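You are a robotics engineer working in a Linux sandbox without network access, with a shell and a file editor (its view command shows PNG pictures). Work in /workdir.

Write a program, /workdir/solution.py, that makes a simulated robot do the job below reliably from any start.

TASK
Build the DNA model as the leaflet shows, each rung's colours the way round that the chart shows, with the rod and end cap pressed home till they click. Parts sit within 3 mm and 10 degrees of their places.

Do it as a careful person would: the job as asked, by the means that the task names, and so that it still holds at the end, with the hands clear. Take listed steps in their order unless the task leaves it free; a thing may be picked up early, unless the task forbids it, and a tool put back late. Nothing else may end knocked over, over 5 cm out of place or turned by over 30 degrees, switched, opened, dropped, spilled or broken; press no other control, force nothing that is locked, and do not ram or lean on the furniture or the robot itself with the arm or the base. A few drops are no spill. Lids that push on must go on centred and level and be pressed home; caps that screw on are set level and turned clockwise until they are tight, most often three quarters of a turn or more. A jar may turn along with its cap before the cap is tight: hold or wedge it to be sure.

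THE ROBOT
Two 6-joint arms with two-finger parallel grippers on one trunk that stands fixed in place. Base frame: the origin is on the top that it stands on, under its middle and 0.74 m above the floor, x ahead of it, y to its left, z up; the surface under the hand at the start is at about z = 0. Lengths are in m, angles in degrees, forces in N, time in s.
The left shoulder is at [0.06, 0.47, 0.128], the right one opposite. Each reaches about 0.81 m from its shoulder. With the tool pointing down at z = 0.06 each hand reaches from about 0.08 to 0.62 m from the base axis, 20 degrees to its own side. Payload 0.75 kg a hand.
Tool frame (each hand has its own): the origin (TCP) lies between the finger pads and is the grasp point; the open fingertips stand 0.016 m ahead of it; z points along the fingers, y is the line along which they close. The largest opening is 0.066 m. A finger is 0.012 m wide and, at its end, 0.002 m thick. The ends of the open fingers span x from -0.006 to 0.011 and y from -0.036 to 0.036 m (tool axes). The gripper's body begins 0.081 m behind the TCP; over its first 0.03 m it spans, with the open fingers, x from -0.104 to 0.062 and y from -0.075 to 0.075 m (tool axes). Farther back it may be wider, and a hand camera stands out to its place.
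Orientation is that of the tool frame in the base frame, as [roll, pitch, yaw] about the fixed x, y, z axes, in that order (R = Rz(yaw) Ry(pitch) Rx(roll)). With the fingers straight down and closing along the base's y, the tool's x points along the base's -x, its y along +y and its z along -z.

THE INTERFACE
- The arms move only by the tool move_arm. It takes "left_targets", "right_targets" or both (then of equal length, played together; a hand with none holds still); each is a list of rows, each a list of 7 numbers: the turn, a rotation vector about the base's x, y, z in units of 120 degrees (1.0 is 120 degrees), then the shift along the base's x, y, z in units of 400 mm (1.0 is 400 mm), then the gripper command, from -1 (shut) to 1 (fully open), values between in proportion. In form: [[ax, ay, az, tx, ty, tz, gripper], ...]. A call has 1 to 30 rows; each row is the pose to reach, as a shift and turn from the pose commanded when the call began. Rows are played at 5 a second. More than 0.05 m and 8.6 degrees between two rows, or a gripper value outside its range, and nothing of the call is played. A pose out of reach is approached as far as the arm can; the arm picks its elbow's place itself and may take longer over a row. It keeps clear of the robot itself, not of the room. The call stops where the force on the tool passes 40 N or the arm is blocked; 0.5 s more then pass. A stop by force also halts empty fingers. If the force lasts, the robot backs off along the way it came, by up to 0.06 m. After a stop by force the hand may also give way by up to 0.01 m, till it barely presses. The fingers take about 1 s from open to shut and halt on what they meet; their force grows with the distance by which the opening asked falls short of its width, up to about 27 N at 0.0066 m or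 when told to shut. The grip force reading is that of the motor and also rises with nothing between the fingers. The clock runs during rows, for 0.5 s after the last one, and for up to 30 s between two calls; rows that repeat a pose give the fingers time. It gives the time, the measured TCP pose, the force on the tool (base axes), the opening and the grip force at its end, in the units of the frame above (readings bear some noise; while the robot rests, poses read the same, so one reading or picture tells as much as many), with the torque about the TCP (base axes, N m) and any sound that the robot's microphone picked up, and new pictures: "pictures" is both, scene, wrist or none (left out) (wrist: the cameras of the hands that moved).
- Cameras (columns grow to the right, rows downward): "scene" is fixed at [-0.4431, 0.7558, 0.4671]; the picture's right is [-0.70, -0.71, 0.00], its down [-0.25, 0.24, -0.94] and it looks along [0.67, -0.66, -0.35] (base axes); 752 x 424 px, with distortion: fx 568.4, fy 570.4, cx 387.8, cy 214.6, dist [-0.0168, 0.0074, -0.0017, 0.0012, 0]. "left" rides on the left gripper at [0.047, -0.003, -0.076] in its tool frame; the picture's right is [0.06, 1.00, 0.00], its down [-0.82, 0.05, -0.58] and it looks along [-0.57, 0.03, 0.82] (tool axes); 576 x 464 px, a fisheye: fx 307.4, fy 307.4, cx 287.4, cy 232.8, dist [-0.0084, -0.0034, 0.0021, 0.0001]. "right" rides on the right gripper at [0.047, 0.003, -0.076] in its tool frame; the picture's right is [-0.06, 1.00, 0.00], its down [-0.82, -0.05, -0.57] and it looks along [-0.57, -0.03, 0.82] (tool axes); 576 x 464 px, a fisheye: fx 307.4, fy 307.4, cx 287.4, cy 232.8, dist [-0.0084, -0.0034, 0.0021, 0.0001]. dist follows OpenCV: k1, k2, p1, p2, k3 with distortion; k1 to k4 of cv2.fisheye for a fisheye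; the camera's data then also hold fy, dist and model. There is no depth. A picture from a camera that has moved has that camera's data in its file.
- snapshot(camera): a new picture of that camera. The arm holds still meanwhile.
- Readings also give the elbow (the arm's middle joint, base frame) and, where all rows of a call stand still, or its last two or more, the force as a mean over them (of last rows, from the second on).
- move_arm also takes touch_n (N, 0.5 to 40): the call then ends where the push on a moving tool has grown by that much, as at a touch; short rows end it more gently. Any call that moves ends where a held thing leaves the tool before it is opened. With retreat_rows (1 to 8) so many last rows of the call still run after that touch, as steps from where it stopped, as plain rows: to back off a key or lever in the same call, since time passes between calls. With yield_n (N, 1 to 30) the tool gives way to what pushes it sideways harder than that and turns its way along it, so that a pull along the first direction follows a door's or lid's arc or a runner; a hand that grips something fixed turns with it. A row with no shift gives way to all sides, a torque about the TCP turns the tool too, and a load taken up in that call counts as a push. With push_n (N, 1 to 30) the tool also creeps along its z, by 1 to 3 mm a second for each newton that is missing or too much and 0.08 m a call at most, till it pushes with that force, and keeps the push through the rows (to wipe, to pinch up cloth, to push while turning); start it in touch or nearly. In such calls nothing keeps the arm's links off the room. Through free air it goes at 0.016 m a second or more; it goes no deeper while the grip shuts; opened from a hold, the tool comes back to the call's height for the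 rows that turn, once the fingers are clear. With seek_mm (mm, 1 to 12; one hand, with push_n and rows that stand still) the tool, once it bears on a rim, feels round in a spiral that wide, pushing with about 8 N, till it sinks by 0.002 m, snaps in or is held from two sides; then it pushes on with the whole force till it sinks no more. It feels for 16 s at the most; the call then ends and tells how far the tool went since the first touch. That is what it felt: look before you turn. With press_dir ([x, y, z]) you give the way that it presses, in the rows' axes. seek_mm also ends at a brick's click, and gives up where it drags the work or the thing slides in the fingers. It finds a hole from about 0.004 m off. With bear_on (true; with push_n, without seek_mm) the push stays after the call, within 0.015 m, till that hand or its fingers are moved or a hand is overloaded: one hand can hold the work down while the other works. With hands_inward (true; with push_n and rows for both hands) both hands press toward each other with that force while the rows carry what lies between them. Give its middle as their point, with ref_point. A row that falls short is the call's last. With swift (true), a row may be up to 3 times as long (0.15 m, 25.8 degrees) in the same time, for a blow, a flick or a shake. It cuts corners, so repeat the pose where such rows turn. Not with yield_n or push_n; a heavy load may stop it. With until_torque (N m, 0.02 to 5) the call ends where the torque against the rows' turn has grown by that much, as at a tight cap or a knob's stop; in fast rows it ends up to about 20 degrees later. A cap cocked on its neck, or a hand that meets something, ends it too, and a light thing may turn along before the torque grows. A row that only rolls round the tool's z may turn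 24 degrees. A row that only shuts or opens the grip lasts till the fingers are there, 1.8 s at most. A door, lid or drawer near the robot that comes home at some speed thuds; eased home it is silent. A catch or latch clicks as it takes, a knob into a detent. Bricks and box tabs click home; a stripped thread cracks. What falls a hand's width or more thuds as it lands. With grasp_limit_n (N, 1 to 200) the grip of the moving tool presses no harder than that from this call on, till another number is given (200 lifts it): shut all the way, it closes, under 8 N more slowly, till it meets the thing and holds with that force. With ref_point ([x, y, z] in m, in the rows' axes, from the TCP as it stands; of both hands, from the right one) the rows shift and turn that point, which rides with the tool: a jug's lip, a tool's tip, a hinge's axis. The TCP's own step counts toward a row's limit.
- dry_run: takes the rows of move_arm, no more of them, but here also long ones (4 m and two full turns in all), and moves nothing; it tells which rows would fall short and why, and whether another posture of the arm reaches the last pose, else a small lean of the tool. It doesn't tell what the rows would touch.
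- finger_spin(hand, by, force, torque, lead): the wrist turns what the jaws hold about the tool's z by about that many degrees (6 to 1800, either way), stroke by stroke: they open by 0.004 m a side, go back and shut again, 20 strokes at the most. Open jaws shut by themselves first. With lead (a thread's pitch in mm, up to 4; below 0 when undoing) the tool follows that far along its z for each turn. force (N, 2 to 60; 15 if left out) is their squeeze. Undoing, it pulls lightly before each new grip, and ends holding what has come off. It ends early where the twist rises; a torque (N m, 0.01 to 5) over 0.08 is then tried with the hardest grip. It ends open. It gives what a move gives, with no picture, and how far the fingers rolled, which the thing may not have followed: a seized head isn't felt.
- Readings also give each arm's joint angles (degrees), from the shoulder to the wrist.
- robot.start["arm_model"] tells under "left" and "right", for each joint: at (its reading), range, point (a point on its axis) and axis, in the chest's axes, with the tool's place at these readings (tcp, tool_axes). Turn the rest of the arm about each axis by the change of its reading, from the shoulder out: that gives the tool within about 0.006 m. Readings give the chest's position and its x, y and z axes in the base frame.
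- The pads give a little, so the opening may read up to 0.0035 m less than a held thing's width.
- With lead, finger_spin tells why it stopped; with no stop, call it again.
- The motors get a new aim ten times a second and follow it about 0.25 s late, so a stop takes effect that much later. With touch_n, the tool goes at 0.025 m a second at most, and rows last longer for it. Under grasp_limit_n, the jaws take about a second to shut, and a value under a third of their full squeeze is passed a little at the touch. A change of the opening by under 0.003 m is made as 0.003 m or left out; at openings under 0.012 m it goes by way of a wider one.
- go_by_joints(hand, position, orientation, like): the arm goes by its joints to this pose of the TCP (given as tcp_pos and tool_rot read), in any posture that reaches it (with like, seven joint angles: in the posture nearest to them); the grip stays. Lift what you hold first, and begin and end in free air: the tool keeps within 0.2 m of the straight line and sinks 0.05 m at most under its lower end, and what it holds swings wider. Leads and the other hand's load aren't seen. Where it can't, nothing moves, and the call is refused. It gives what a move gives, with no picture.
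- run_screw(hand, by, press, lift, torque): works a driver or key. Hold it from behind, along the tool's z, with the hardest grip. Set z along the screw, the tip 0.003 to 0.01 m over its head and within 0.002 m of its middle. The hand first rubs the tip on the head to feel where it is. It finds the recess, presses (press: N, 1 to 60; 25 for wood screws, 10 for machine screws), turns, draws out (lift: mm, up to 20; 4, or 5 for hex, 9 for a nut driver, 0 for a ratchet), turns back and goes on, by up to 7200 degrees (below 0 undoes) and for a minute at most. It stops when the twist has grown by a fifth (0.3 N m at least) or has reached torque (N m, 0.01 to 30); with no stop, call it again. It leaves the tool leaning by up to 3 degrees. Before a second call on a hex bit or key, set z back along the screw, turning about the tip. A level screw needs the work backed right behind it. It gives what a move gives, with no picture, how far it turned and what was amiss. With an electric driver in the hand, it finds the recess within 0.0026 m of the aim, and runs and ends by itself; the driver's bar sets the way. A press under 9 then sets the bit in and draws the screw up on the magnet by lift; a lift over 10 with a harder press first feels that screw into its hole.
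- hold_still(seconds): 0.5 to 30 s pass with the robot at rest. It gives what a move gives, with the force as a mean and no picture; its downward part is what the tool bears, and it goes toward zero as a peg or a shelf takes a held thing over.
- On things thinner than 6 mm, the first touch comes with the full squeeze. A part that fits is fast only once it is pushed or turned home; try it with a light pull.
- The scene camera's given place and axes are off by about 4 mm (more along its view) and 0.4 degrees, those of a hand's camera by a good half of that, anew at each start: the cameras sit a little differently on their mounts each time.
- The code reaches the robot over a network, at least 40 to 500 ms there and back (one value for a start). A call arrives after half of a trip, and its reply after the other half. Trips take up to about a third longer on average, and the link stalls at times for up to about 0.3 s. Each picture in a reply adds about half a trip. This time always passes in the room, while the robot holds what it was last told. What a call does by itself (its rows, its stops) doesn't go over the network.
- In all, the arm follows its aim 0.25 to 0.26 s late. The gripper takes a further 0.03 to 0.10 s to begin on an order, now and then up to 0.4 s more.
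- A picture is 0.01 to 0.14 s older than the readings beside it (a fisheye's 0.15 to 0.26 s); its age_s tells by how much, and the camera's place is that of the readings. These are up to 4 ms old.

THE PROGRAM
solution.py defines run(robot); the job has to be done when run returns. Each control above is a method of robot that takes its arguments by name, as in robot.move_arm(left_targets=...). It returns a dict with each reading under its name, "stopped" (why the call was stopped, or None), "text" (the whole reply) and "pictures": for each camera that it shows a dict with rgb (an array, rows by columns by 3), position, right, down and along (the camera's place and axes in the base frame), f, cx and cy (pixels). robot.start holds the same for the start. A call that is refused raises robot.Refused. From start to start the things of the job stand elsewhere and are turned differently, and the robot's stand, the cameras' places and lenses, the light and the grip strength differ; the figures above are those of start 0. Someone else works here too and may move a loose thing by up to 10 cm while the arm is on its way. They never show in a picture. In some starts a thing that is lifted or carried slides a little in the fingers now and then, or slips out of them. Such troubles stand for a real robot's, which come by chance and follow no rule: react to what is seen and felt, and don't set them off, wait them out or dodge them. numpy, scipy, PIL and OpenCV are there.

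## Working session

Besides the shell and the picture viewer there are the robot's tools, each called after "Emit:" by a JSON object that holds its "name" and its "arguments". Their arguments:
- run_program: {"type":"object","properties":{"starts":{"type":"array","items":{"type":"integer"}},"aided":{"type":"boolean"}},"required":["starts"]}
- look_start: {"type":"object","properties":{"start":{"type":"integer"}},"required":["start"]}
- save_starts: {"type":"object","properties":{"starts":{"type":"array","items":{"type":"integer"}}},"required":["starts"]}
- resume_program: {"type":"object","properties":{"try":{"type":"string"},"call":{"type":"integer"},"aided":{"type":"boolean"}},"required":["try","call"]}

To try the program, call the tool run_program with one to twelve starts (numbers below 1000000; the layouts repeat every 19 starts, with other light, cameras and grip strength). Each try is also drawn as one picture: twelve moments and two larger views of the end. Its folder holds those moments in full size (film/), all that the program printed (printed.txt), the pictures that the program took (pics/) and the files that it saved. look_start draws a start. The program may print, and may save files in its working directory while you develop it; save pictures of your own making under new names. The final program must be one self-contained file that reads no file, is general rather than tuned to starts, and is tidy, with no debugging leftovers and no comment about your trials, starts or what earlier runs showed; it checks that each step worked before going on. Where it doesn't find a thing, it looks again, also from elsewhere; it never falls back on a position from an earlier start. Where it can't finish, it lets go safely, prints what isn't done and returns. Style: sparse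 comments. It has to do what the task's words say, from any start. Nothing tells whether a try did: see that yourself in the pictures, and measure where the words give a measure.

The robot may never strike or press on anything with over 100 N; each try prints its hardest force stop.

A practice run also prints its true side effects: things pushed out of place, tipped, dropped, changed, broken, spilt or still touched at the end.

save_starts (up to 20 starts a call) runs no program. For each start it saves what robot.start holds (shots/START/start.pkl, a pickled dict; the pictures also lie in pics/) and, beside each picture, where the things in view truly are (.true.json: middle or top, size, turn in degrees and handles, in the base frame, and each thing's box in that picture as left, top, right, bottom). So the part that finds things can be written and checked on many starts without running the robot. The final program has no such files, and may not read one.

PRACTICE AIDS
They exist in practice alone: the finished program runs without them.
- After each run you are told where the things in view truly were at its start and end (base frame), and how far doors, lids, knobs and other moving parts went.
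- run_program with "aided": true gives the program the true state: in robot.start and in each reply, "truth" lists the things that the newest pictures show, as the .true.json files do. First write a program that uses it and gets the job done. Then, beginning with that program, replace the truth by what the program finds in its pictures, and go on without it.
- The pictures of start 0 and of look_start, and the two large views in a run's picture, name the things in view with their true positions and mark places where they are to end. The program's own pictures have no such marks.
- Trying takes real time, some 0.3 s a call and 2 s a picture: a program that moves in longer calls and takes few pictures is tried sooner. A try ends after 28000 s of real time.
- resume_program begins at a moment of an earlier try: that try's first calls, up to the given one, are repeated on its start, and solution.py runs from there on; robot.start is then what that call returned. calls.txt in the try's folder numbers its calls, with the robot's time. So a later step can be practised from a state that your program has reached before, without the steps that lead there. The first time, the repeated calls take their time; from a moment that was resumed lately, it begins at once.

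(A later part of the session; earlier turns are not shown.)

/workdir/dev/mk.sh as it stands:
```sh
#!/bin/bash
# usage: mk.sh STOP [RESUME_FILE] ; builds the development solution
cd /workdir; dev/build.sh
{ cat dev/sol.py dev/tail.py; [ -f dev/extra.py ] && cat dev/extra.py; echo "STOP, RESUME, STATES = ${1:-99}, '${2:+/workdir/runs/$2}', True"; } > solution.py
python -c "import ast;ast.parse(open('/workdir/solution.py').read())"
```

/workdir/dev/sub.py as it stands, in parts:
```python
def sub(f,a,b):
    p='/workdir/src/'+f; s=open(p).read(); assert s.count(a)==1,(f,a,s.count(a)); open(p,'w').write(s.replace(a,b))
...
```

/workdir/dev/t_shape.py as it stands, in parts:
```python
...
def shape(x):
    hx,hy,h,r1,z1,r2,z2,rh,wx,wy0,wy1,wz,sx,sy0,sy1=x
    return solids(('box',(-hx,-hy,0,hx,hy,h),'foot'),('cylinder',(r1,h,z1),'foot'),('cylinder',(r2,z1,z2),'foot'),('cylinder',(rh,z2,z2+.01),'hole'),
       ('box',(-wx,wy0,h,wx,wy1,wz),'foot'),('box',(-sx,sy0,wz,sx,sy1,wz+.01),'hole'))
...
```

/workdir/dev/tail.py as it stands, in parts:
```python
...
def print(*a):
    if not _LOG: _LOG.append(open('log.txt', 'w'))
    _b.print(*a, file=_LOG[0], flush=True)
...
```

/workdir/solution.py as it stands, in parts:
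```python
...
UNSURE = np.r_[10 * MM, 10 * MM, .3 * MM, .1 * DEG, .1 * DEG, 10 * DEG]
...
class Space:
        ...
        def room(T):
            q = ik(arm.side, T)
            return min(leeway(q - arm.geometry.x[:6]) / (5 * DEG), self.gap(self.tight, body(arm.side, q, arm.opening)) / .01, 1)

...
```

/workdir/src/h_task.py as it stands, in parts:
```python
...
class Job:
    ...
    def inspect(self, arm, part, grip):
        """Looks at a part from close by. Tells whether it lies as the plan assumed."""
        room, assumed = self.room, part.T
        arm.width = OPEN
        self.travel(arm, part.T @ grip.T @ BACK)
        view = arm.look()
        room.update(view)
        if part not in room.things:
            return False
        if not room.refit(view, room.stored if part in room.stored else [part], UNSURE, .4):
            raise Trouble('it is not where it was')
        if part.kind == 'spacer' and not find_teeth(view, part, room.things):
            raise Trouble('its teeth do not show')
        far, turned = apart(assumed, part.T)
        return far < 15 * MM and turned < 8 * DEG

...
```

```bash
cd /workdir; cat dev/tail.py; echo ------; cat dev/st.py; echo ------; cat dev/probe_drop.py; echo ------; cat dev/t_plan.py; echo -----; cat dev/ov.py; cat dev/sub.py; ls runs; df -h /workdir | tail -1
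```

```text
import pickle as _pk, io as _io, traceback as _tb
np.set_printoptions(suppress=True, linewidth=200)
import builtins as _b
_LOG = []
def print(*a):
    if not _LOG: _LOG.append(open('log.txt', 'w'))
    _b.print(*a, file=_LOG[0], flush=True)
class _Rec:
    def __init__(s, robot):
        s._r, s.start, s.Refused, s.n, s.last = robot, robot.start, robot.Refused, 0, robot.start
        s.truth = robot.start.get('truth', []); s._f = open('rec.pkl', 'wb'); _pk.dump(('start', {}, robot.start), s._f)
    def __getattr__(s, name):
        def call(**kw):
            r = getattr(s._r, name)(**kw); s.n += 1
            if 'time' in r: s.last = r
            if 'truth' in r and r.get('pictures'): s.truth = r['truth']
            _pk.dump((name, kw, r), s._f); s._f.flush()
            extra = [k for k in r if k not in _KNOWN and not k.startswith(('left', 'right'))]
            if extra: print('   REPLY', s.n, {k: r[k] for k in extra})
            return r
        return call
_KNOWN = ('head pan, tilt', 'hardest press of base, trunk or arm so far', 'stops so far', 'stopped', 'text', 'time', 'chest position', 'chest axes', 'truth', 'pictures', 'taken')
_J = {}
class _Un(_pk.Unpickler):
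    def find_class(s, m, n): return globals()[n] if n in ('Job', 'Arm', 'Room', 'Thing', 'Geometry', 'Grip') else super().find_class(m, n)
def _plain(o, seen):
    if type(o).__name__ in ('Job', 'Arm', 'Room', 'Thing', 'Geometry', 'Grip'):
        if id(o) not in seen:
            seen[id(o)] = d = {'__c': type(o).__name__}
            d.update({k: _plain(v, seen) for k, v in o.__dict__.items() if k not in ('robot', 'shape')})
        return seen[id(o)]
    if isinstance(o, (list, tuple)): return type(o)(_plain(v, seen) for v in o)
    return o
def _live(o, seen, robot=None):
    if isinstance(o, dict) and '__c' in o:
        if id(o) not in seen:
            seen[id(o)] = x = object.__new__(globals()[o['__c']])
            x.__dict__.update({k: _live(v, seen, robot) for k, v in o.items() if k != '__c'})
            if o['__c'] == 'Thing': x.shape = SHAPES[x.kind]
            if o['__c'] in ('Arm', 'Job'): x.robot = robot
            for k, v in dict(Arm=dict(shunned=[], wall=-.65), Job=dict(searches=0, aim=None, placed=None, seat=None, unpressed=False)).get(o['__c'], {}).items(): x.__dict__.setdefault(k, v)
        return seen[id(o)]
    if isinstance(o, (list, tuple)): return type(o)(_live(v, seen, robot) for v in o)
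    return o
class _Stop(BaseException): pass
def _tower():
    tr = getattr(_J['robot'], 'truth', [])
    f = [t for t in tr if 'foot' in t['name']]
    if not f: return ''
    f = f[0]; c = np.array(f['centre'])
    on = sorted([t for t in tr if t is not f and norm(np.array(t['centre'][:2]) - c[:2]) < .05 and t['centre'][2] > .02], key=lambda t: t['centre'][2])
    return 'foot %s %d | ' % (f['centre'][:2], f['yaw']) + ' '.join('%s:z%d,a%d,t%d,d%d' % (t['name'][:3], t['foot_top_z'][0] * 1000 + .5, (t['yaw'] - f['yaw']) % 360, t['tilt'], norm(np.array(t['centre'][:2]) - c[:2]) * 1000 + .5) for t in on)
def checkpoint(job):
    robot, k = _J['robot'], len(job.room.model) - 1
    _pk.dump((_plain(job, {}), k, robot.n), open('ck%02d.pkl' % k, 'wb'))
    print('TRUE', _tower())
    print('STEP', k, (STEPS + [('done',)])[k][0], 'after call', robot.n, 't %.0f' % robot.last['time'])
    if k >= STOP: raise _Stop()
def note_trouble(kind, error):
    _J.setdefault('troubles', []).append('%d:%s:%s' % (_J['robot'].n, kind, str(error)[:70]))
    print('TRUE', _tower())
    if len(_J['troubles']) > 7: raise _Stop()
def show(v, thing, share, count, before, S=2):
    job, n = _J['job'], _J['robot'].n
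    d = untwist(inv(before) @ thing.T) / np.r_[[MM] * 3, [DEG] * 3]
    print('  ', n, 'fit', thing.kind, 'share %.2f' % share, count, d.round(1))
    things, tag = job.room.things, 'v'
    _pk.dump((_plain(job, {}), before, [a.geometry for a in job.arms].index(v.geometry), v.opening), open('st%03d_%s.pkl' % (n, tag), 'wb')) if STATES else 0
    im = cv2.resize(np.ascontiguousarray(v.rgb[:, :, ::-1]).astype(np.uint8), None, fx=S, fy=S, interpolation=cv2.INTER_CUBIC)
    for t in things:
        if norm(t.p - v.eye) > .42: continue
        W = move(t.T, outline(t.shape, move(inv(t.T), v.eye))[0])
        ok = cast(things, v.eye, unit(W - v.eye))[0] > norm(W - v.eye) - .0012
        for u in np.clip(v.project(W[ok]), -9, 999): cv2.circle(im, tuple(np.round((u + .5) * S - .5).astype(int).tolist()), 1, (255, 0, 255), -1)
    cv2.imwrite('ov%03d_%s.jpg' % (n, tag), im)
def run(robot):
    robot = _Rec(robot)
    try:
        if RESUME:
            d, _, robot.n = _pk.load(open(RESUME, 'rb'))
            job = _live(d, {}, robot)
        else: job = Job(robot)
        _J['job'], _J['robot'] = job, robot
        job.build()
    except _Stop: pass
    except Exception as e:
        print(_tb.format_exc()); _b.print('FAILED', repr(e), [f.name for f in _tb.extract_tb(e.__traceback__)][1:])
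    _b.print(len(job.room.model) - 1, 'steps;', _J.get('troubles', ''))
    print('END', _tower())
------
"""Loads a saved state with its view."""
import sys, pickle, glob, re
from util import *
exec(open('/workdir/dev/sol.py').read().split('def run(robot)')[0], globals())
_t = open('/workdir/dev/tail.py').read()
exec(_t[_t.index('def _live'):_t.index('class _Stop')], globals())
np.set_printoptions(suppress=True, linewidth=200)
_R = {}
live = _live
def state(run, n):
    path = '/workdir/runs/' + run
    if run not in _R: _R.clear(); _R[run] = recs(path)
    R = _R[run]
    f = sorted(glob.glob(path + '/st%03d_*.pkl' % n))[0]
    d, before, k, opening = pickle.load(open(f, 'rb'))
    job = _live(d, {})
    m = re.search(r"RESUME, STATES = \d+, '(.*)'", open(path + '/solution.py').read()).group(1)
    off = pickle.load(open(m, 'rb'))[2] if m else 0
    arm = job.arms[k]
    r = R[n - off][2]
    return job, arm, View(r['pictures'][arm.side], arm.geometry, opening), r.get('truth')
def crop(v, P, half=45, S=4, gain=1):
    u, w = v.project(P)
    im = cv2.getRectSubPix(np.clip(v.rgb[:, :, ::-1] * gain, 0, 255).astype(np.uint8), (2 * half, 2 * half), (float(u), float(w)))
    return cv2.resize(im, None, fx=S, fy=S, interpolation=cv2.INTER_CUBIC)
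------

def _build(self):
    self.survey(); room = self.room; robot = _J['robot']
    dice = np.random.default_rng(int(abs(self.foot.p[0]) * 1e6))
    for kind in ('plate', 'rod', 'spacer', 'cap', 'red', 'yellow', 'red', 'yellow', 'red', 'yellow', 'red', 'yellow'):
        try:
            parts = [t for t in room.of(kind) if not hasattr(t, 'gone')]
            part = parts[dice.integers(len(parts))]
            picks = Space(room, [part]).options(self.arms, kind, part.T, FITTING[kind])
            if not picks: continue
            (arm, grip), found = max(picks.items(), key=lambda kv: max(e[0] for e in kv[1]) - kv[0][1].cost)
            part.T = max(found, key=lambda e: e[0])[1]
            if not self.inspect(arm, part, grip): continue
            self.pick(arm, part, grip)
            h = dice.uniform(.06, .26)
            p = part.p * (.7, .7, 0) + (.08, 0, h)
            goal = pose(arm.T[:3, :3], p + arm.T[:3, 3] - part.p)
            goal = Space(room, [part]).usable(arm, [goal, raised(arm.T, h), raised(arm.T, .05)])[0]
            self.travel(arm, goal)
            arm.width = OPEN; arm.held = None; room.things.remove(part)
            arm.glide(shift(*dice.normal(0, .02, 2), .02) @ arm.T, 8 * MM)
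            r = robot.hold_still(seconds=2)
            print('DROP', kind, round(h, 2), goal[:3, 3].round(2))
            arm.glide(raised(arm.T, .03))
        except Trouble as e:
            print('trouble', kind, e)
    for t in room.of(*LOOSE): t.gone = 1
    seen = {}
    for arm in self.arms:
        for T in Space(room).usable(arm, [station(arm, *place) for place in SURVEY[:6]]):
            self.travel(arm, T); v = arm.look()
            show(v, self.foot, 0, 0, self.foot.T)
            for t in robot.truth:
                if t['tilt'] > 4: seen[t['name'], tuple(t['centre'])] = t
    for t in seen.values():
        c = np.array(t['centre']); print('FALLEN', t)
        arm = self.arms[int(c[1] < 0)]
        a = np.arctan2(*(c - shoulder(arm.side))[1::-1])
        for T in Space(room).usable(arm, [hand(a + d, p * DEG, c + (0, 0, .01), False) @ shift(z=-.07) for d, p in ((0, 80), (.5, 55), (-.5, 60))])[:2]:
            try:
                self.travel(arm, T); show(arm.look(), self.foot, 0, 0, self.foot.T)
            except Trouble as e: print(e)
Job.build = _build
------
from st import *
import time,copy,builtins
def load(run,k=0):
    job=live(pickle.load(open('/workdir/runs/%s/ck%02d.pkl'%(run,k),'rb'))[0],{})
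    return job
def setT(arm,T): arm.reading=arm.geometry.read(ik(arm.side,T))
def go(R,a,T):
    t=time.time(); w=Space(R,[a.held]).route(a,T); setT(a,T)
    return '%d/%.1fs'%(len(w),time.time()-t)
def sim(job,verb=False,routes=True):
    R,arms=job.room,job.arms; foot=R.model[0]; n=0; worst=0; fails=[]
    for kind,seat in STEPS[len(R.model)-1:]:
        for k in range(4):
            t=time.time(); rise=sum(mouth(kind,seat))
            try: part,arm,grip,A,B,last=plan(R,arms,kind,foot.T@seat,rise)
            except Trouble as e:
                fails.append((len(R.model)-1,kind,str(e))); part=R.of(kind)[0]; part.T=foot.T@seat; R.model.append(part); break
            t=time.time()-t; worst=max(worst,t)
            part.T=A; r1=r2=''
            try:
                if routes:
                    arm.opening=OPEN; r1=go(R,arm,A@grip.T@BACK); setT(arm,A@grip.T); arm.pinch=grip; arm.take(part); arm.opening=grip.width; arm.width=0
                    if kind not in LOOSE: setT(arm,raised(arm.T,.035))
                    r2=go(R,arm,raised(B@grip.T,rise if last else .025))
            except Trouble as e: fails.append((len(R.model)-1,kind,str(e)))
            arm.held=None; setT(arm,B@grip.T@BACK); part.T=B; arm.opening=arm.width=grip.gape
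            if verb: builtins.print('    ',kind,arm.side,grip.name,A[:2,3].round(3),'->',B[:2,3].round(3),last,'%.1fs'%t,r1,r2)
            if last: R.model.append(part); break
            n+=1
        else: fails.append((len(R.model)-1,kind,'loop')); part.T=foot.T@seat; R.model.append(part)
    return 'foot %s %d relays %d worst %.1fs %s'%(foot.p[:2].round(3),yaw(foot.T)/DEG,n,worst,fails)
import st; st.print=lambda *a:None
RUNS=['008_start2']+['013_start%d'%k for k in (1,5,13)]+['016_start%d'%k for k in (6,7,8,10,11,12)]
if __name__=='__main__':
    for run in sys.argv[1:] or RUNS:
        job=load(run); job.room.fixed=np.maximum(np.where(norm(GRID)<.15,0,job.room.fixed),robot_relief()).astype(np.float32)
        builtins.print(run,sim(job,len(sys.argv)>1),flush=True)
-----
import sys,cv2,numpy as np
# usage: ov.py cols scale y0 y1 x0 x1 run:n ...
cols,sc,y0,y1,x0,x1=int(sys.argv[1]),float(sys.argv[2]),*map(int,sys.argv[3:7])
ims=[]
for a in sys.argv[7:]:
    r,ns=a.split(':')
    for n in ns.split(','):
        im=cv2.imread('/workdir/runs/%s/ov%03d_v.jpg'%(r,int(n)))[y0:y1,x0:x1].copy()
        cv2.putText(im,r[-8:]+' '+n,(5,25),0,.8,(0,255,255),2); ims.append(im)
while len(ims)%cols: ims.append(ims[0]*0)
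cv2.imwrite('/tmp/a.jpg',cv2.resize(np.vstack([np.hstack(ims[i:i+cols]) for i in range(0,len(ims),cols)]),None,fx=sc,fy=sc,interpolation=cv2.INTER_AREA))
def sub(f,a,b):
    p='/workdir/src/'+f; s=open(p).read(); assert s.count(a)==1,(f,a,s.count(a)); open(p,'w').write(s.replace(a,b))
def cut(f,a,b,new):
    p='/workdir/src/'+f; s=open(p).read(); i=s.index(a); j=s.index(b,i) if b else len(s); open(p,'w').write(s[:i]+new+s[j:])
002_start1
003_start1
004_start1
005_start1
006_start0
006_start15
006_start18
006_start3
006_start4
006_start8
007_start1
007_start13
007_start15
007_start18
007_start2
007_start5
007_start8
007_start9
008_start2
009_start2
010_start2
011_start2
012_start2
013_start1
013_start13
013_start5
013_start8
014_start8
015_start6
015_start7
015_start8
016_start10
016_start11
016_start12
016_start6
016_start7
016_start8
017_start6
018_start6
019_start6
020_start6
021_start17
022_start0
022_start3
022_start4
022_start9
023_start4
024_start4
025_start14
025_start16
025_start18
025_start3
/dev/vda        252G  4.0G   78G   5% /
```

```bash
cd /workdir/dev; rm -f extra.py; python - <<'E'
from sub import *
sub('h_task.py',"room.stored if part in room.stored else [part], UNSURE, .4)","room.stored if part in room.stored else [part], UNSURE, .3)")
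E
./mk.sh 99; wc -l ../solution.py
```

```text
1729 ../solution.py
```

Emit:
{"name": "run_program", "arguments": {"starts": [20,21,24,25,26,30,31,32], "aided": true}}

```text
start 20: the program ran to its end; ended at 915 s after 528 calls; force stops 0; side effects: none; picture: runs/026_start20/film.png
truly, at the start (base frame, m): model foot middle [0.267, -0.002, 0.017], turned -83.0 degrees; black spacer middle [0.403, 0.501, 0.01], turned -86.0 degrees; red and green rung middle [0.24, -0.223, 0.012], turned -169.0 degrees; red and green rung middle [0.138, 0.358, 0.012], turned 5.0 degrees; yellow and blue rung middle [0.281, 0.235, 0.012], turned -6.0 degrees; yellow and blue rung middle [0.424, 0.078, 0.012], turned -80.0 degrees; yellow and blue rung middle [0.383, -0.313, 0.012], turned 1.0 degrees; red and green rung middle [0.273, 0.13, 0.012], turned -4.0 degrees; yellow and blue rung middle [0.385, -0.06, 0.012], turned 89.0 degrees; red and green rung middle [0.297, 0.343, 0.012], turned 21.0 degrees; red and green rung middle [0.423, 0.234, 0.012], turned -18.0 degrees; yellow and blue rung middle [0.276, -0.141, 0.012], turned 171.0 degrees; yellow and blue rung middle [0.433, -0.191, 0.012], turned -10.0 degrees; red and green rung middle [0.177, -0.377, 0.012], turned 81.0 degrees; name plate middle [0.378, -0.4, 0.043], turned -1.0 degrees; centre rod middle [0.451, -0.401, 0.13], turned -91.0 degrees
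truly, at the end (base frame, m): model foot middle [0.268, -0.002, 0.017], turned -82.0 degrees; black spacer middle [0.268, -0.002, 0.04], turned -118.0 degrees; red and green rung middle [0.268, -0.002, 0.057], turned -83.0 degrees; red and green rung middle [0.268, -0.002, 0.233], turned -47.0 degrees; yellow and blue rung middle [0.268, -0.002, 0.089], turned -10.0 degrees; yellow and blue rung middle [0.268, -0.002, 0.217], turned -83.0 degrees; yellow and blue rung middle [0.268, -0.001, 0.201], turned 62.0 degrees; red and green rung middle [0.267, -0.002, 0.137], turned 98.0 degrees; yellow and blue rung middle [0.268, -0.002, 0.121], turned -118.0 degrees; red and green rung middle [0.268, -0.002, 0.073], turned 134.0 degrees; red and green rung middle [0.268, -0.002, 0.169], turned -10.0 degrees; yellow and blue rung middle [0.268, -0.002, 0.105], turned -154.0 degrees; yellow and blue rung middle [0.268, -0.002, 0.153], turned 134.0 degrees; red and green rung middle [0.268, -0.001, 0.185], turned 25.0 degrees; name plate middle [0.222, -0.007, 0.028], turned 98.0 degrees; end cap middle [0.268, -0.002, 0.254], turned -131.0 degrees
16 steps;

start 21: the program ran to its end; ended at 1028 s after 503 calls; force stops 0; side effects: none; picture: runs/026_start21/film.png
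truly, at the start (base frame, m): model foot middle [0.239, -0.009, 0.017], turned -96.0 degrees; black spacer middle [0.41, 0.391, 0.01], turned 177.0 degrees; red and green rung middle [0.214, -0.255, 0.012], turned 176.0 degrees; red and green rung middle [0.411, 0.303, 0.012], turned -8.0 degrees; yellow and blue rung middle [0.219, 0.194, 0.012], turned 179.0 degrees; yellow and blue rung middle [0.44, 0.084, 0.012], turned 177.0 degrees; yellow and blue rung middle [0.395, -0.309, 0.012], turned 12.0 degrees; red and green rung middle [0.234, 0.119, 0.012], turned -10.0 degrees; yellow and blue rung middle [0.428, 0.015, 0.012], turned -2.0 degrees; red and green rung middle [0.138, 0.313, 0.012], turned -64.0 degrees; red and green rung middle [0.431, 0.228, 0.012], turned -7.0 degrees; yellow and blue rung middle [0.227, -0.155, 0.012], turned 151.0 degrees; yellow and blue rung middle [0.398, -0.199, 0.012], turned -1.0 degrees; red and green rung middle [0.212, -0.38, 0.012], turned 142.0 degrees; name plate middle [0.351, -0.408, 0.043], turned -11.0 degrees; centre rod middle [0.423, -0.421, 0.13], turned -101.0 degrees
truly, at the end (base frame, m): model foot middle [0.239, -0.009, 0.017], turned -96.0 degrees; black spacer middle [0.239, -0.009, 0.04], turned 49.0 degrees; red and green rung middle [0.239, -0.009, 0.185], turned 11.0 degrees; red and green rung middle [0.239, -0.009, 0.233], turned -63.0 degrees; yellow and blue rung middle [0.239, -0.009, 0.121], turned -131.0 degrees; yellow and blue rung middle [0.239, -0.009, 0.105], turned -167.0 degrees; yellow and blue rung middle [0.239, -0.009, 0.201], turned 46.0 degrees; red and green rung middle [0.239, -0.009, 0.057], turned -95.0 degrees; yellow and blue rung middle [0.239, -0.009, 0.217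], turned -99.0 degrees; red and green rung middle [0.239, -0.009, 0.137], turned 85.0 degrees; red and green rung middle [0.239, -0.009, 0.169], turned -24.0 degrees; yellow and blue rung middle [0.239, -0.009, 0.089], turned -23.0 degrees; yellow and blue rung middle [0.239, -0.009, 0.153], turned 121.0 degrees; red and green rung middle [0.239, -0.009, 0.073], turned 121.0 degrees; name plate middle [0.194, -0.005, 0.028], turned 84.0 degrees; end cap middle [0.239, -0.009, 0.254], turned -48.0 degrees
16 steps;

start 24: the program ran to its end; ended at 1237 s after 620 calls; force stops 0; side effects: none; picture: runs/026_start24/film.png
truly, at the start (base frame, m): model foot middle [0.139, 0.046, 0.017], turned -90.0 degrees; black spacer middle [0.251, 0.345, 0.01], turned -87.0 degrees; red and green rung middle [0.232, -0.214, 0.012], turned -14.0 degrees; red and green rung middle [0.406, 0.276, 0.012], turned -126.0 degrees; yellow and blue rung middle [0.251, 0.273, 0.012], turned 3.0 degrees; yellow and blue rung middle [0.404, 0.172, 0.012], turned 174.0 degrees; yellow and blue rung middle [0.376, -0.272, 0.012], turned -3.0 degrees; red and green rung middle [0.251, 0.187, 0.012], turned -25.0 degrees; yellow and blue rung middle [0.383, -0.119, 0.012], turned -13.0 degrees; red and green rung middle [0.408, 0.403, 0.012], turned 179.0 degrees; red and green rung middle [0.364, 0.031, 0.012], turned -111.0 degrees; yellow and blue rung middle [0.162, -0.103, 0.012], turned 149.0 degrees; yellow and blue rung middle [0.389, -0.195, 0.012], turned -1.0 degrees; red and green rung middle [0.201, -0.377, 0.012], turned -103.0 degrees; name plate middle [0.336, -0.356, 0.043], turned -6.0 degrees; centre rod middle [0.408, -0.363, 0.13], turned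 -96.0 degrees
truly, at the end (base frame, m): model foot middle [0.139, 0.047, 0.017], turned -90.0 degrees; black spacer middle [0.139, 0.046, 0.04], turned -126.0 degrees; red and green rung middle [0.139, 0.047, 0.073], turned 127.0 degrees; red and green rung middle [0.139, 0.046, 0.169], turned -18.0 degrees; yellow and blue rung middle [0.139, 0.047, 0.105], turned -162.0 degrees; yellow and blue rung middle [0.139, 0.046, 0.217], turned -89.0 degrees; yellow and blue rung middle [0.139, 0.046, 0.201], turned 55.0 degrees; red and green rung middle [0.139, 0.046, 0.233], turned -53.0 degrees; yellow and blue rung middle [0.139, 0.046, 0.089], turned -18.0 degrees; red and green rung middle [0.139, 0.046, 0.185], turned 19.0 degrees; red and green rung middle [0.139, 0.046, 0.057], turned -89.0 degrees; yellow and blue rung middle [0.139, 0.047, 0.121], turned -126.0 degrees; yellow and blue rung middle [0.139, 0.047, 0.153], turned 126.0 degrees; red and green rung middle [0.139, 0.047, 0.137], turned 91.0 degrees; name plate middle [0.093, 0.047, 0.028], turned -90.0 degrees; end cap middle [0.139, 0.047, 0.254], turned -114.0 degrees
16 steps;

start 25: the program ran to its end; ended at 1039 s after 594 calls; force stops 0; side effects: none; picture: runs/026_start25/film.png
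truly, at the start (base frame, m): model foot middle [0.244, -0.025, 0.017], turned -81.0 degrees; black spacer middle [0.406, 0.411, 0.01], turned -71.0 degrees; red and green rung middle [0.269, -0.253, 0.012], turned -178.0 degrees; red and green rung middle [0.222, 0.24, 0.012], turned 30.0 degrees; yellow and blue rung middle [0.138, 0.347, 0.012], turned 170.0 degrees; yellow and blue rung middle [0.42, -0.033, 0.012], turned -144.0 degrees; yellow and blue rung middle [0.265, -0.546, 0.012], turned 178.0 degrees; red and green rung middle [0.219, 0.138, 0.012], turned 7.0 degrees; yellow and blue rung middle [0.402, -0.146, 0.012], turned 158.0 degrees; red and green rung middle [0.422, 0.091, 0.012], turned 169.0 degrees; red and green rung middle [0.381, 0.254, 0.012], turned -114.0 degrees; yellow and blue rung middle [0.237, -0.163, 0.012], turned 167.0 degrees; yellow and blue rung middle [0.435, -0.276, 0.012], turned -32.0 degrees; red and green rung middle [0.171, -0.352, 0.012], turned 132.0 degrees; name plate middle [0.355, -0.381, 0.043], turned 1.0 degrees; centre rod middle [0.428, -0.38, 0.13], turned -89.0 degrees
truly, at the end (base frame, m): model foot middle [0.244, -0.025, 0.017], turned -81.0 degrees; black spacer middle [0.244, -0.025, 0.04], turned -117.0 degrees; red and green rung middle [0.243, -0.025, 0.169], turned -9.0 degrees; red and green rung middle [0.243, -0.025, 0.137], turned 100.0 degrees; yellow and blue rung middle [0.243, -0.025, 0.217], turned -81.0 degrees; yellow and blue rung middle [0.244, -0.025, 0.201], turned 63.0 degrees; yellow and blue rung middle [0.243, -0.025, 0.089], turned -9.0 degrees; red and green rung middle [0.243, -0.025, 0.073], turned 136.0 degrees; yellow and blue rung middle [0.243, -0.025,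 0.121], turned -116.0 degrees; red and green rung middle [0.243, -0.025, 0.185], turned 27.0 degrees; red and green rung middle [0.243, -0.025, 0.057], turned -80.0 degrees; yellow and blue rung middle [0.243, -0.025, 0.105], turned -152.0 degrees; yellow and blue rung middle [0.243, -0.025, 0.153], turned 135.0 degrees; red and green rung middle [0.243, -0.025, 0.233], turned -45.0 degrees; name plate middle [0.198, -0.033, 0.028], turned 99.0 degrees; end cap middle [0.244, -0.025, 0.254], turned -45.0 degrees
16 steps; ['282:yellow:the grip missed']

start 26: the program ran to its end; ended at 933 s after 565 calls; force stops 0; side effects: none; picture: runs/026_start26/film.png
truly, at the start (base frame, m): model foot middle [0.249, -0.059, 0.017], turned -87.0 degrees; black spacer middle [0.169, 0.081, 0.01], turned 42.0 degrees; red and green rung middle [0.213, -0.412, 0.012], turned 80.0 degrees; red and green rung middle [0.421, 0.259, 0.012], turned -4.0 degrees; yellow and blue rung middle [0.153, 0.17, 0.012], turned 6.0 degrees; yellow and blue rung middle [0.457, 0.088, 0.012], turned 135.0 degrees; yellow and blue rung middle [0.348, -0.357, 0.012], turned 0.0 degrees; red and green rung middle [0.312, 0.079, 0.012], turned 7.0 degrees; yellow and blue rung middle [0.423, -0.196, 0.012], turned -177.0 degrees; red and green rung middle [0.305, 0.466, 0.012], turned 9.0 degrees; red and green rung middle [0.185, 0.287, 0.012], turned -175.0 degrees; yellow and blue rung middle [0.288, -0.232, 0.012], turned -122.0 degrees; yellow and blue rung middle [0.429, -0.059, 0.012], turned 48.0 degrees; red and green rung middle [0.441, -0.288, 0.012], turned -1.0 degrees; name plate middle [0.369, -0.441, 0.043], turned 0.0 degrees; centre rod middle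 [0.442, -0.44, 0.13], turned -90.0 degrees
truly, at the end (base frame, m): model foot middle [0.249, -0.059, 0.017], turned -87.0 degrees; black spacer middle [0.25, -0.059, 0.04], turned 55.0 degrees; red and green rung middle [0.249, -0.059, 0.233], turned -54.0 degrees; red and green rung middle [0.249, -0.059, 0.169], turned -17.0 degrees; yellow and blue rung middle [0.25, -0.059, 0.089], turned -16.0 degrees; yellow and blue rung middle [0.249, -0.059, 0.217], turned -89.0 degrees; yellow and blue rung middle [0.25, -0.059, 0.105], turned -160.0 degrees; red and green rung middle [0.25, -0.059, 0.185], turned 19.0 degrees; yellow and blue rung middle [0.25, -0.059, 0.201], turned 55.0 degrees; red and green rung middle [0.25, -0.059, 0.073], turned 128.0 degrees; red and green rung middle [0.25, -0.06, 0.057], turned -89.0 degrees; yellow and blue rung middle [0.25, -0.059, 0.121], turned -124.0 degrees; yellow and blue rung middle [0.249, -0.059, 0.153], turned 128.0 degrees; red and green rung middle [0.249, -0.059, 0.137], turned 92.0 degrees; name plate middle [0.204, -0.061, 0.028], turned 93.0 degrees; end cap middle [0.249, -0.059, 0.254], turned -122.0 degrees
16 steps;

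start 30: the program ran to its end; ended at 1224 s after 643 calls; force stops 0; side effects: none; picture: runs/026_start30/film.png
truly, at the start (base frame, m): model foot middle [0.44, -0.051, 0.017], turned -84.0 degrees; black spacer middle [0.255, 0.352, 0.01], turned -116.0 degrees; red and green rung middle [0.244, -0.268, 0.012], turned -163.0 degrees; red and green rung middle [0.143, 0.295, 0.012], turned 118.0 degrees; yellow and blue rung middle [0.222, -0.04, 0.012], turned 27.0 degrees; yellow and blue rung middle [0.448, 0.11, 0.012], turned -8.0 degrees; yellow and blue rung middle [0.431, -0.32, 0.012], turned 4.0 degrees; red and green rung middle [0.227, 0.086, 0.012], turned -105.0 degrees; yellow and blue rung middle [0.416, -0.182, 0.012], turned 179.0 degrees; red and green rung middle [0.434, 0.432, 0.012], turned -65.0 degrees; red and green rung middle [0.302, 0.237, 0.012], turned -22.0 degrees; yellow and blue rung middle [0.278, -0.174, 0.012], turned 13.0 degrees; yellow and blue rung middle [0.429, -0.247, 0.012], turned -1.0 degrees; red and green rung middle [0.274, -0.422, 0.012], turned -77.0 degrees; name plate middle [0.386, -0.43, 0.043], turned 15.0 degrees; centre rod middle [0.456, -0.411, 0.13], turned -75.0 degrees
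truly, at the end (base frame, m): model foot middle [0.44, -0.051, 0.017], turned -84.0 degrees; black spacer middle [0.44, -0.051, 0.04], turned -119.0 degrees; red and green rung middle [0.44, -0.051, 0.057], turned -83.0 degrees; red and green rung middle [0.44, -0.051, 0.185], turned 20.0 degrees; yellow and blue rung middle [0.44, -0.051, 0.153], turned 130.0 degrees; yellow and blue rung middle [0.441, -0.051, 0.121], turned -120.0 degrees; yellow and blue rung middle [0.441, -0.051, 0.217], turned -86.0 degrees; red and green rung middle [0.44, -0.051, 0.073], turned 132.0 degrees; yellow and blue rung middle [0.441, -0.051, 0.105], turned -156.0 degrees; red and green rung middle [0.44, -0.051, 0.233], turned -50.0 degrees; red and green rung middle [0.44, -0.051, 0.169], turned -15.0 degrees; yellow and blue rung middle [0.441, -0.051, 0.089], turned -12.0 degrees; yellow and blue rung middle [0.44, -0.051, 0.201], turned 58.0 degrees; red and green rung middle [0.44, -0.051, 0.137], turned 95.0 degrees; name plate middle [0.395, -0.055, 0.028], turned 96.0 degrees; end cap middle [0.44, -0.051, 0.254], turned 24.0 degrees
16 steps; ['492:yellow:the model is not where it was']

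start 31: the program ran to its end; ended at 1082 s after 536 calls; force stops 0; side effects: none; picture: runs/026_start31/film.png
truly, at the start (base frame, m): model foot middle [0.228, -0.04, 0.017], turned 0.0 degrees; black spacer middle [0.248, 0.165, 0.01], turned -174.0 degrees; red and green rung middle [0.252, -0.252, 0.012], turned 176.0 degrees; red and green rung middle [0.468, 0.357, 0.012], turned -125.0 degrees; yellow and blue rung middle [0.158, 0.109, 0.012], turned 75.0 degrees; yellow and blue rung middle [0.318, 0.087, 0.012], turned -164.0 degrees; yellow and blue rung middle [0.387, -0.085, 0.012], turned -170.0 degrees; red and green rung middle [0.222, 0.366, 0.012], turned -161.0 degrees; yellow and blue rung middle [0.358, -0.168, 0.012], turned 169.0 degrees; red and green rung middle [0.229, 0.273, 0.012], turned 4.0 degrees; red and green rung middle [0.443, 0.225, 0.012], turned 9.0 degrees; yellow and blue rung middle [0.203, -0.156, 0.012], turned -3.0 degrees; yellow and blue rung middle [0.436, -0.306, 0.012], turned -38.0 degrees; red and green rung middle [0.126, -0.301, 0.012], turned -124.0 degrees; name plate middle [0.405, -0.419, 0.043], turned 1.0 degrees; centre rod middle [0.478, -0.418, 0.13], turned -89.0 degrees
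truly, at the end (base frame, m): model foot middle [0.228, -0.04, 0.017], turned 0.0 degrees; black spacer middle [0.228, -0.041, 0.04], turned 145.0 degrees; red and green rung middle [0.228, -0.04, 0.057], turned 0.0 degrees; red and green rung middle [0.228, -0.04, 0.137], turned -180.0 degrees; yellow and blue rung middle [0.228, -0.04, 0.089], turned 71.0 degrees; yellow and blue rung middle [0.228, -0.04, 0.105], turned -72.0 degrees; yellow and blue rung middle [0.228, -0.041, 0.217], turned 0.0 degrees; red and green rung middle [0.228, -0.041, 0.233], turned 36.0 degrees; yellow and blue rung middle [0.228, -0.04, 0.153], turned -144.0 degrees; red and green rung middle [0.228, -0.04, 0.073], turned -144.0 degrees; red and green rung middle [0.228, -0.04, 0.185], turned 108.0 degrees; yellow and blue rung middle [0.228, -0.04, 0.121], turned -36.0 degrees; yellow and blue rung middle [0.228, -0.04, 0.201], turned 144.0 degrees; red and green rung middle [0.228, -0.04, 0.169], turned 72.0 degrees; name plate middle [0.229, -0.086, 0.028], turned 0.0 degrees; end cap middle [0.228, -0.04, 0.254], turned 37.0 degrees
16 steps;

start 32: the program ran to its end; ended at 804 s after 479 calls; force stops 0; side effects: none; picture: runs/026_start32/film.png
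truly, at the start (base frame, m): model foot middle [0.248, -0.016, 0.017], turned 107.0 degrees; black spacer middle [0.311, 0.298, 0.01], turned 0.0 degrees; red and green rung middle [0.278, -0.243, 0.012], turned -179.0 degrees; red and green rung middle [0.403, 0.318, 0.012], turned 158.0 degrees; yellow and blue rung middle [0.172, 0.217, 0.012], turned -14.0 degrees; yellow and blue rung middle [0.445, -0.041, 0.012], turned 9.0 degrees; yellow and blue rung middle [0.437, -0.317, 0.012], turned 1.0 degrees; red and green rung middle [0.351, 0.155, 0.012], turned 106.0 degrees; yellow and blue rung middle [0.432, -0.139, 0.012], turned -176.0 degrees; red and green rung middle [0.197, 0.351, 0.012], turned -72.0 degrees; red and green rung middle [0.459, 0.122, 0.012], turned -126.0 degrees; yellow and blue rung middle [0.258, -0.161, 0.012], turned 159.0 degrees; yellow and blue rung middle [0.42, -0.234, 0.012], turned 22.0 degrees; red and green rung middle [0.199, -0.389, 0.012], turned 93.0 degrees; name plate middle [0.397, -0.406, 0.043], turned -4.0 degrees; centre rod middle [0.47, -0.411, 0.13], turned -94.0 degrees
truly, at the end (base frame, m): model foot middle [0.248, -0.016, 0.017], turned 107.0 degrees; black spacer middle [0.249, -0.016, 0.04], turned -108.0 degrees; red and green rung middle [0.249, -0.016, 0.073], turned -36.0 degrees; red and green rung middle [0.249, -0.016, 0.233], turned 143.0 degrees; yellow and blue rung middle [0.248, -0.016, 0.105], turned 36.0 degrees; yellow and blue rung middle [0.248, -0.016, 0.201], turned -109.0 degrees; yellow and blue rung middle [0.249, -0.016, 0.217], turned 107.0 degrees; red and green rung middle [0.249, -0.016, 0.057], turned 108.0 degrees; yellow and blue rung middle [0.249, -0.016,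 0.153], turned -36.0 degrees; red and green rung middle [0.249, -0.017, 0.169], turned 180.0 degrees; red and green rung middle [0.249, -0.016, 0.185], turned -145.0 degrees; yellow and blue rung middle [0.248, -0.016, 0.089], turned 180.0 degrees; yellow and blue rung middle [0.249, -0.016, 0.121], turned 72.0 degrees; red and green rung middle [0.249, -0.016, 0.137], turned -72.0 degrees; name plate middle [0.293, -0.002, 0.028], turned 107.0 degrees; end cap middle [0.248, -0.016, 0.254], turned 15.0 degrees
16 steps;
```

View /workdir/runs/026_start20/film.png

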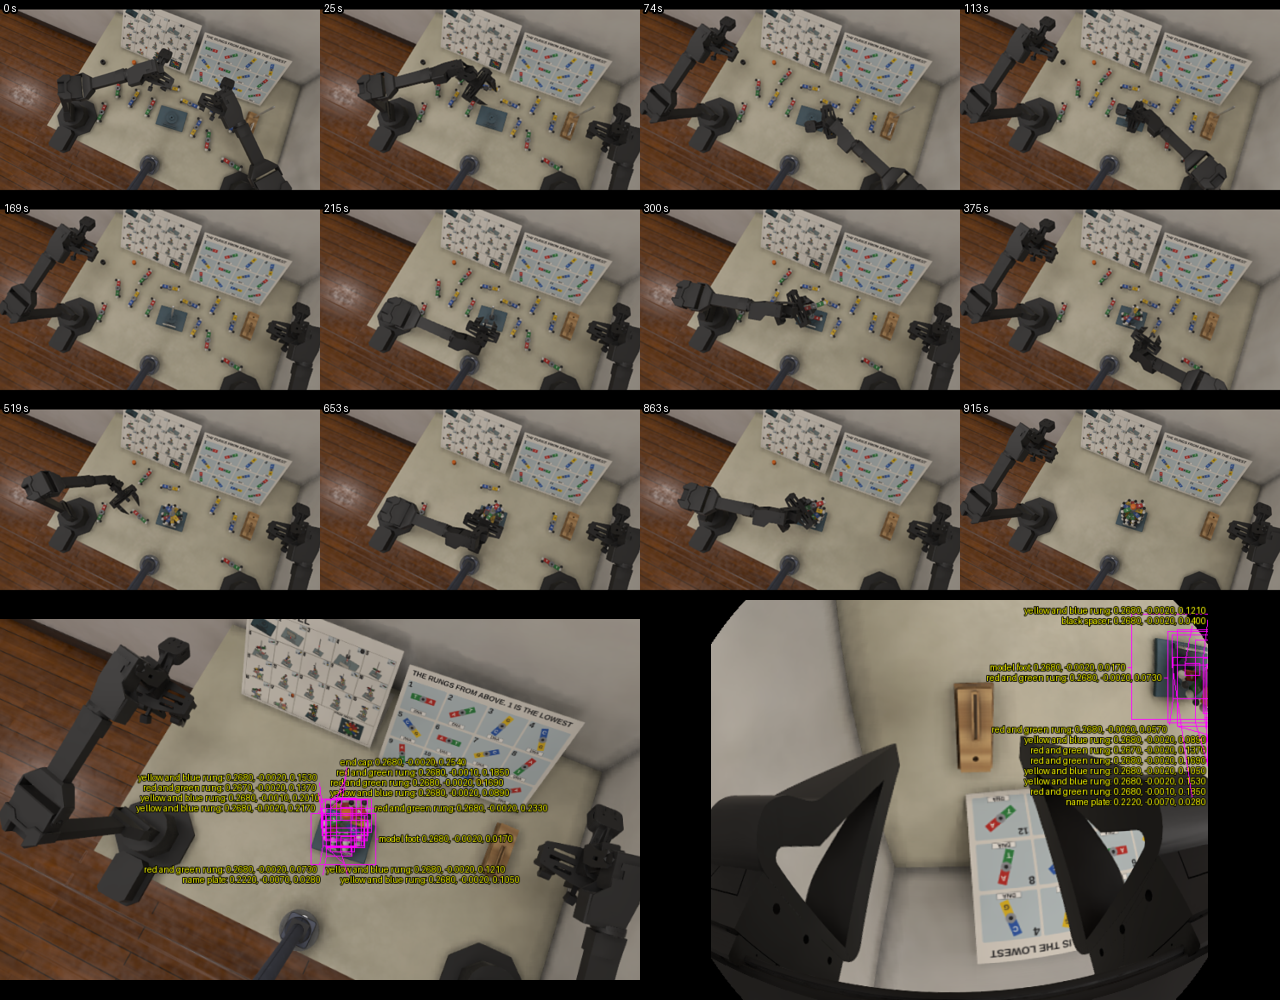

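```bash
cd /workdir/runs; for s in 20 21 24 25 26 30 31 32; do echo == $s; grep -E "TROUBLE|LOST|leant|thud|EARLY|END" 026_start$s/log.txt | cut -c1-330; grep HOLD 026_start$s/log.txt | awk '{gsub(/[\[\]]/," "); if ($3=="False" || $4*$4+$6*$6>9 || $8*$8>25) print}' | head -5; done; ls 026_start20/pics | head -30
```

```text
== 20
END foot [0.268, -0.002] -82 | nam:z11,a180,t0,d46 bla:z30,a324,t0,d0 red:z46,a359,t0,d0 red:z62,a216,t0,d0 yel:z78,a72,t0,d0 yel:z94,a288,t0,d0 yel:z109,a324,t0,d0 cen:z12,a59,t0,d0 red:z125,a180,t0,d1 yel:z141,a216,t0,d0 red:z157,a72,t0,d0 red:z173,a107,t0,d1 yel:z189,a144,t0,d1 yel:z205,a359,t0,d0 red:z221,a35,t0,d0
   HOLD plate True   4.  -0.4  1.3  0.1  1.6 -0.1 
== 21
END foot [0.239, -0.009] -96 | nam:z11,a180,t3,d45 bla:z30,a145,t0,d0 red:z46,a1,t0,d0 red:z62,a217,t0,d0 yel:z78,a73,t0,d0 yel:z94,a289,t0,d0 yel:z109,a325,t0,d0 cen:z12,a78,t0,d0 red:z125,a181,t0,d0 yel:z141,a217,t0,d0 red:z157,a72,t0,d0 red:z173,a107,t0,d0 yel:z189,a142,t0,d0 yel:z205,a357,t0,d0 red:z221,a33,t0,d0
== 24
END foot [0.139, 0.047] -90 | nam:z11,a0,t0,d46 bla:z30,a324,t0,d1 red:z46,a1,t0,d1 red:z62,a217,t0,d0 yel:z78,a72,t0,d1 yel:z94,a288,t0,d0 yel:z109,a324,t0,d0 cen:z12,a62,t0,d0 red:z125,a181,t0,d0 yel:z141,a216,t0,d0 red:z157,a72,t0,d1 red:z173,a109,t0,d1 yel:z189,a145,t0,d1 yel:z205,a1,t0,d1 red:z221,a37,t0,d1
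== 25
  TROUBLE yellow the grip missed
END foot [0.244, -0.025] -81 | nam:z11,a180,t0,d47 bla:z30,a324,t0,d0 red:z46,a1,t0,d1 red:z62,a217,t0,d1 yel:z78,a72,t0,d1 yel:z94,a289,t0,d1 yel:z109,a325,t0,d1 cen:z12,a60,t0,d0 red:z125,a181,t0,d1 yel:z141,a216,t0,d1 red:z157,a72,t0,d1 red:z173,a108,t0,d1 yel:z189,a144,t0,d0 yel:z205,a0,t0,d1 red:z221,a36,t0,d1
   HOLD spacer True   3.4 -0.3  0.8 -0.  -0.2 -0.  
== 26
END foot [0.249, -0.059] -87 | nam:z11,a180,t0,d45 bla:z30,a142,t0,d1 red:z46,a358,t0,d1 red:z62,a215,t0,d1 yel:z78,a71,t0,d1 yel:z94,a287,t0,d1 yel:z109,a323,t0,d1 cen:z12,a74,t0,d0 red:z125,a179,t0,d0 yel:z141,a215,t0,d0 red:z157,a70,t0,d0 red:z173,a106,t0,d1 yel:z189,a142,t0,d1 yel:z205,a358,t0,d0 red:z221,a33,t0,d0
== 30
  TROUBLE yellow the model is not where it was
END foot [0.44, -0.051] -84 | nam:z11,a180,t0,d45 bla:z30,a325,t0,d0 red:z46,a1,t0,d0 red:z62,a216,t0,d0 yel:z78,a72,t0,d1 yel:z94,a288,t0,d1 yel:z109,a324,t0,d1 cen:z12,a78,t0,d0 red:z125,a179,t0,d0 yel:z141,a214,t0,d0 red:z157,a69,t0,d0 red:z173,a104,t0,d0 yel:z189,a142,t0,d0 yel:z205,a358,t0,d1 red:z221,a34,t0,d0
   HOLD spacer False   1.2 -0.   0.7  0.   0.  -0.  
   HOLD spacer False   0.4 -0.   1.2  0.   0.   0.  
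   HOLD spacer True   2.1 -0.2 -2.8 -0.1 -0.7 -0.1 
   HOLD yellow True  -0.6 -0.2  4.6 -0.3  1.6 -0.7 
== 31
END foot [0.228, -0.04] 0 | nam:z11,a0,t0,d46 bla:z30,a145,t0,d1 red:z46,a0,t0,d0 red:z62,a216,t0,d0 yel:z78,a71,t0,d0 yel:z94,a288,t0,d0 yel:z109,a324,t0,d0 cen:z12,a345,t0,d0 red:z125,a180,t0,d0 yel:z141,a216,t0,d0 red:z157,a72,t0,d0 red:z173,a108,t0,d0 yel:z189,a144,t0,d0 yel:z205,a0,t0,d1 red:z221,a36,t0,d1
   HOLD spacer False   0.5  0.   0.5 -0.  -0.1  0.  
== 32
END foot [0.248, -0.016] 107 | bla:z30,a145,t0,d1 red:z46,a1,t0,d1 red:z62,a217,t0,d1 yel:z78,a73,t0,d0 yel:z94,a289,t0,d0 yel:z109,a325,t0,d1 cen:z12,a241,t0,d0 red:z125,a181,t0,d1 yel:z141,a217,t0,d1 red:z157,a73,t0,d1 red:z173,a108,t0,d1 yel:z189,a144,t0,d0 yel:z205,a0,t0,d1 red:z221,a36,t0,d1 end:z243,a268,t0,d0
   HOLD rod False   0.3  0.  -0.1 -0.  -0.   0.  
000_left.json
000_left.png
000_right.json
000_right.png
000_scene.json
000_scene.png
007_left.json
007_left.png
010_left.json
010_left.png
012_left.json
012_left.png
014_left.json
014_left.png
017_left.json
017_left.png
019_left.json
019_left.png
022_left.json
022_left.png
024_left.json
024_left.png
028_left.json
028_left.png
030_left.json
030_left.png
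035_right.json
035_right.png
038_right.json
038_right.png
```

```bash
cd /workdir/runs; python - <<'E'
import cv2,numpy as np,glob
ims=[]
for s in (20,21,24,25,26,30,31,32):
    f=sorted(glob.glob('026_start%d/film/*'%s))
    im=cv2.imread(f[4])
    if s==20: print(f,im.shape)
    h,w=im.shape[:2]
    ims.append(cv2.resize(im[:h*6//10,w*3//10:],(640,320),interpolation=cv2.INTER_CUBIC))
cv2.imwrite('/tmp/a.jpg',np.vstack([np.hstack(ims[i:i+2]) for i in range(0,8,2)]))
E
grep -n "CHECK plate" -B8 026_start20/log.txt | cut -c1-150; grep -n "CHECK plate" -B4 026_start24/log.txt | cut -c1-150
```

```text
['026_start20/film/00_0s.png', '026_start20/film/01_25s.png', '026_start20/film/02_74s.png', '026_start20/film/03_113s.png', '026_start20/film/04_169s.png', '026_start20/film/05_215s.png', '026_start20/film/06_300s.png', '026_start20/film/07_375s.png', '026_start20/film/08_519s.png', '026_start20/film/09_653s.png', '026_start20/film/10_863s.png', '026_start20/film/11_915s.png'] (400, 640, 3)
29-   glide right 9 [1.  0.  1.2] 0.17 [ 0.3 -2.2  4.6] [ 0.07  0.65  0.23  0.38  0.06 -0.59]
30-   SINK plate [-1.  -0.  -1.2]
31-   glide right 5 [-0.2  0.2 -3.4] 0.24 [-3.  -8.3 12.7] [-0.16  1.11  0.44  0.03 -0.55 -0.3 ]
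32-   SINK plate [ 0.2 -0.2  3.4]
33-   glide right 60 [-0.9  0.4  1.3] 0.32 [ 2.7  4.1 -0.6] [-0.16 -0.67  0.33 -0.13  0.07  0.2 ]
34-   71 fit foot share 0.59 170 [ 2.2  0.4  2.1 -0.1  0.  -0. ]
35-   71 fit plate share 0.99 66 [ 0.   0.2 -0.7  0.2 -0.7  0.5]
36-   THERE plate 0.167 0.179
37:   CHECK plate [ 0.   0.2 -0.7  0.2 -0.7  0.5] False
34-   glide right 60 [-1.2  2.3  0.1] 0.12 [-0.8  0.7 -3. ] [-0.12 -0.61 -0.33  0.12  0.1  -0.13]
35-   71 fit foot share 0.87 111 [-0.7  0.1 -0.3 -0.   0.   0.1]
36-   71 fit plate share 1.00 40 [-0.   0.1 -0.4 -0.9  0.5  0.2]
37-   THERE plate 0.243 0.256
38:   CHECK plate [-0.   0.1 -0.4 -0.9  0.5  0.2] False
```

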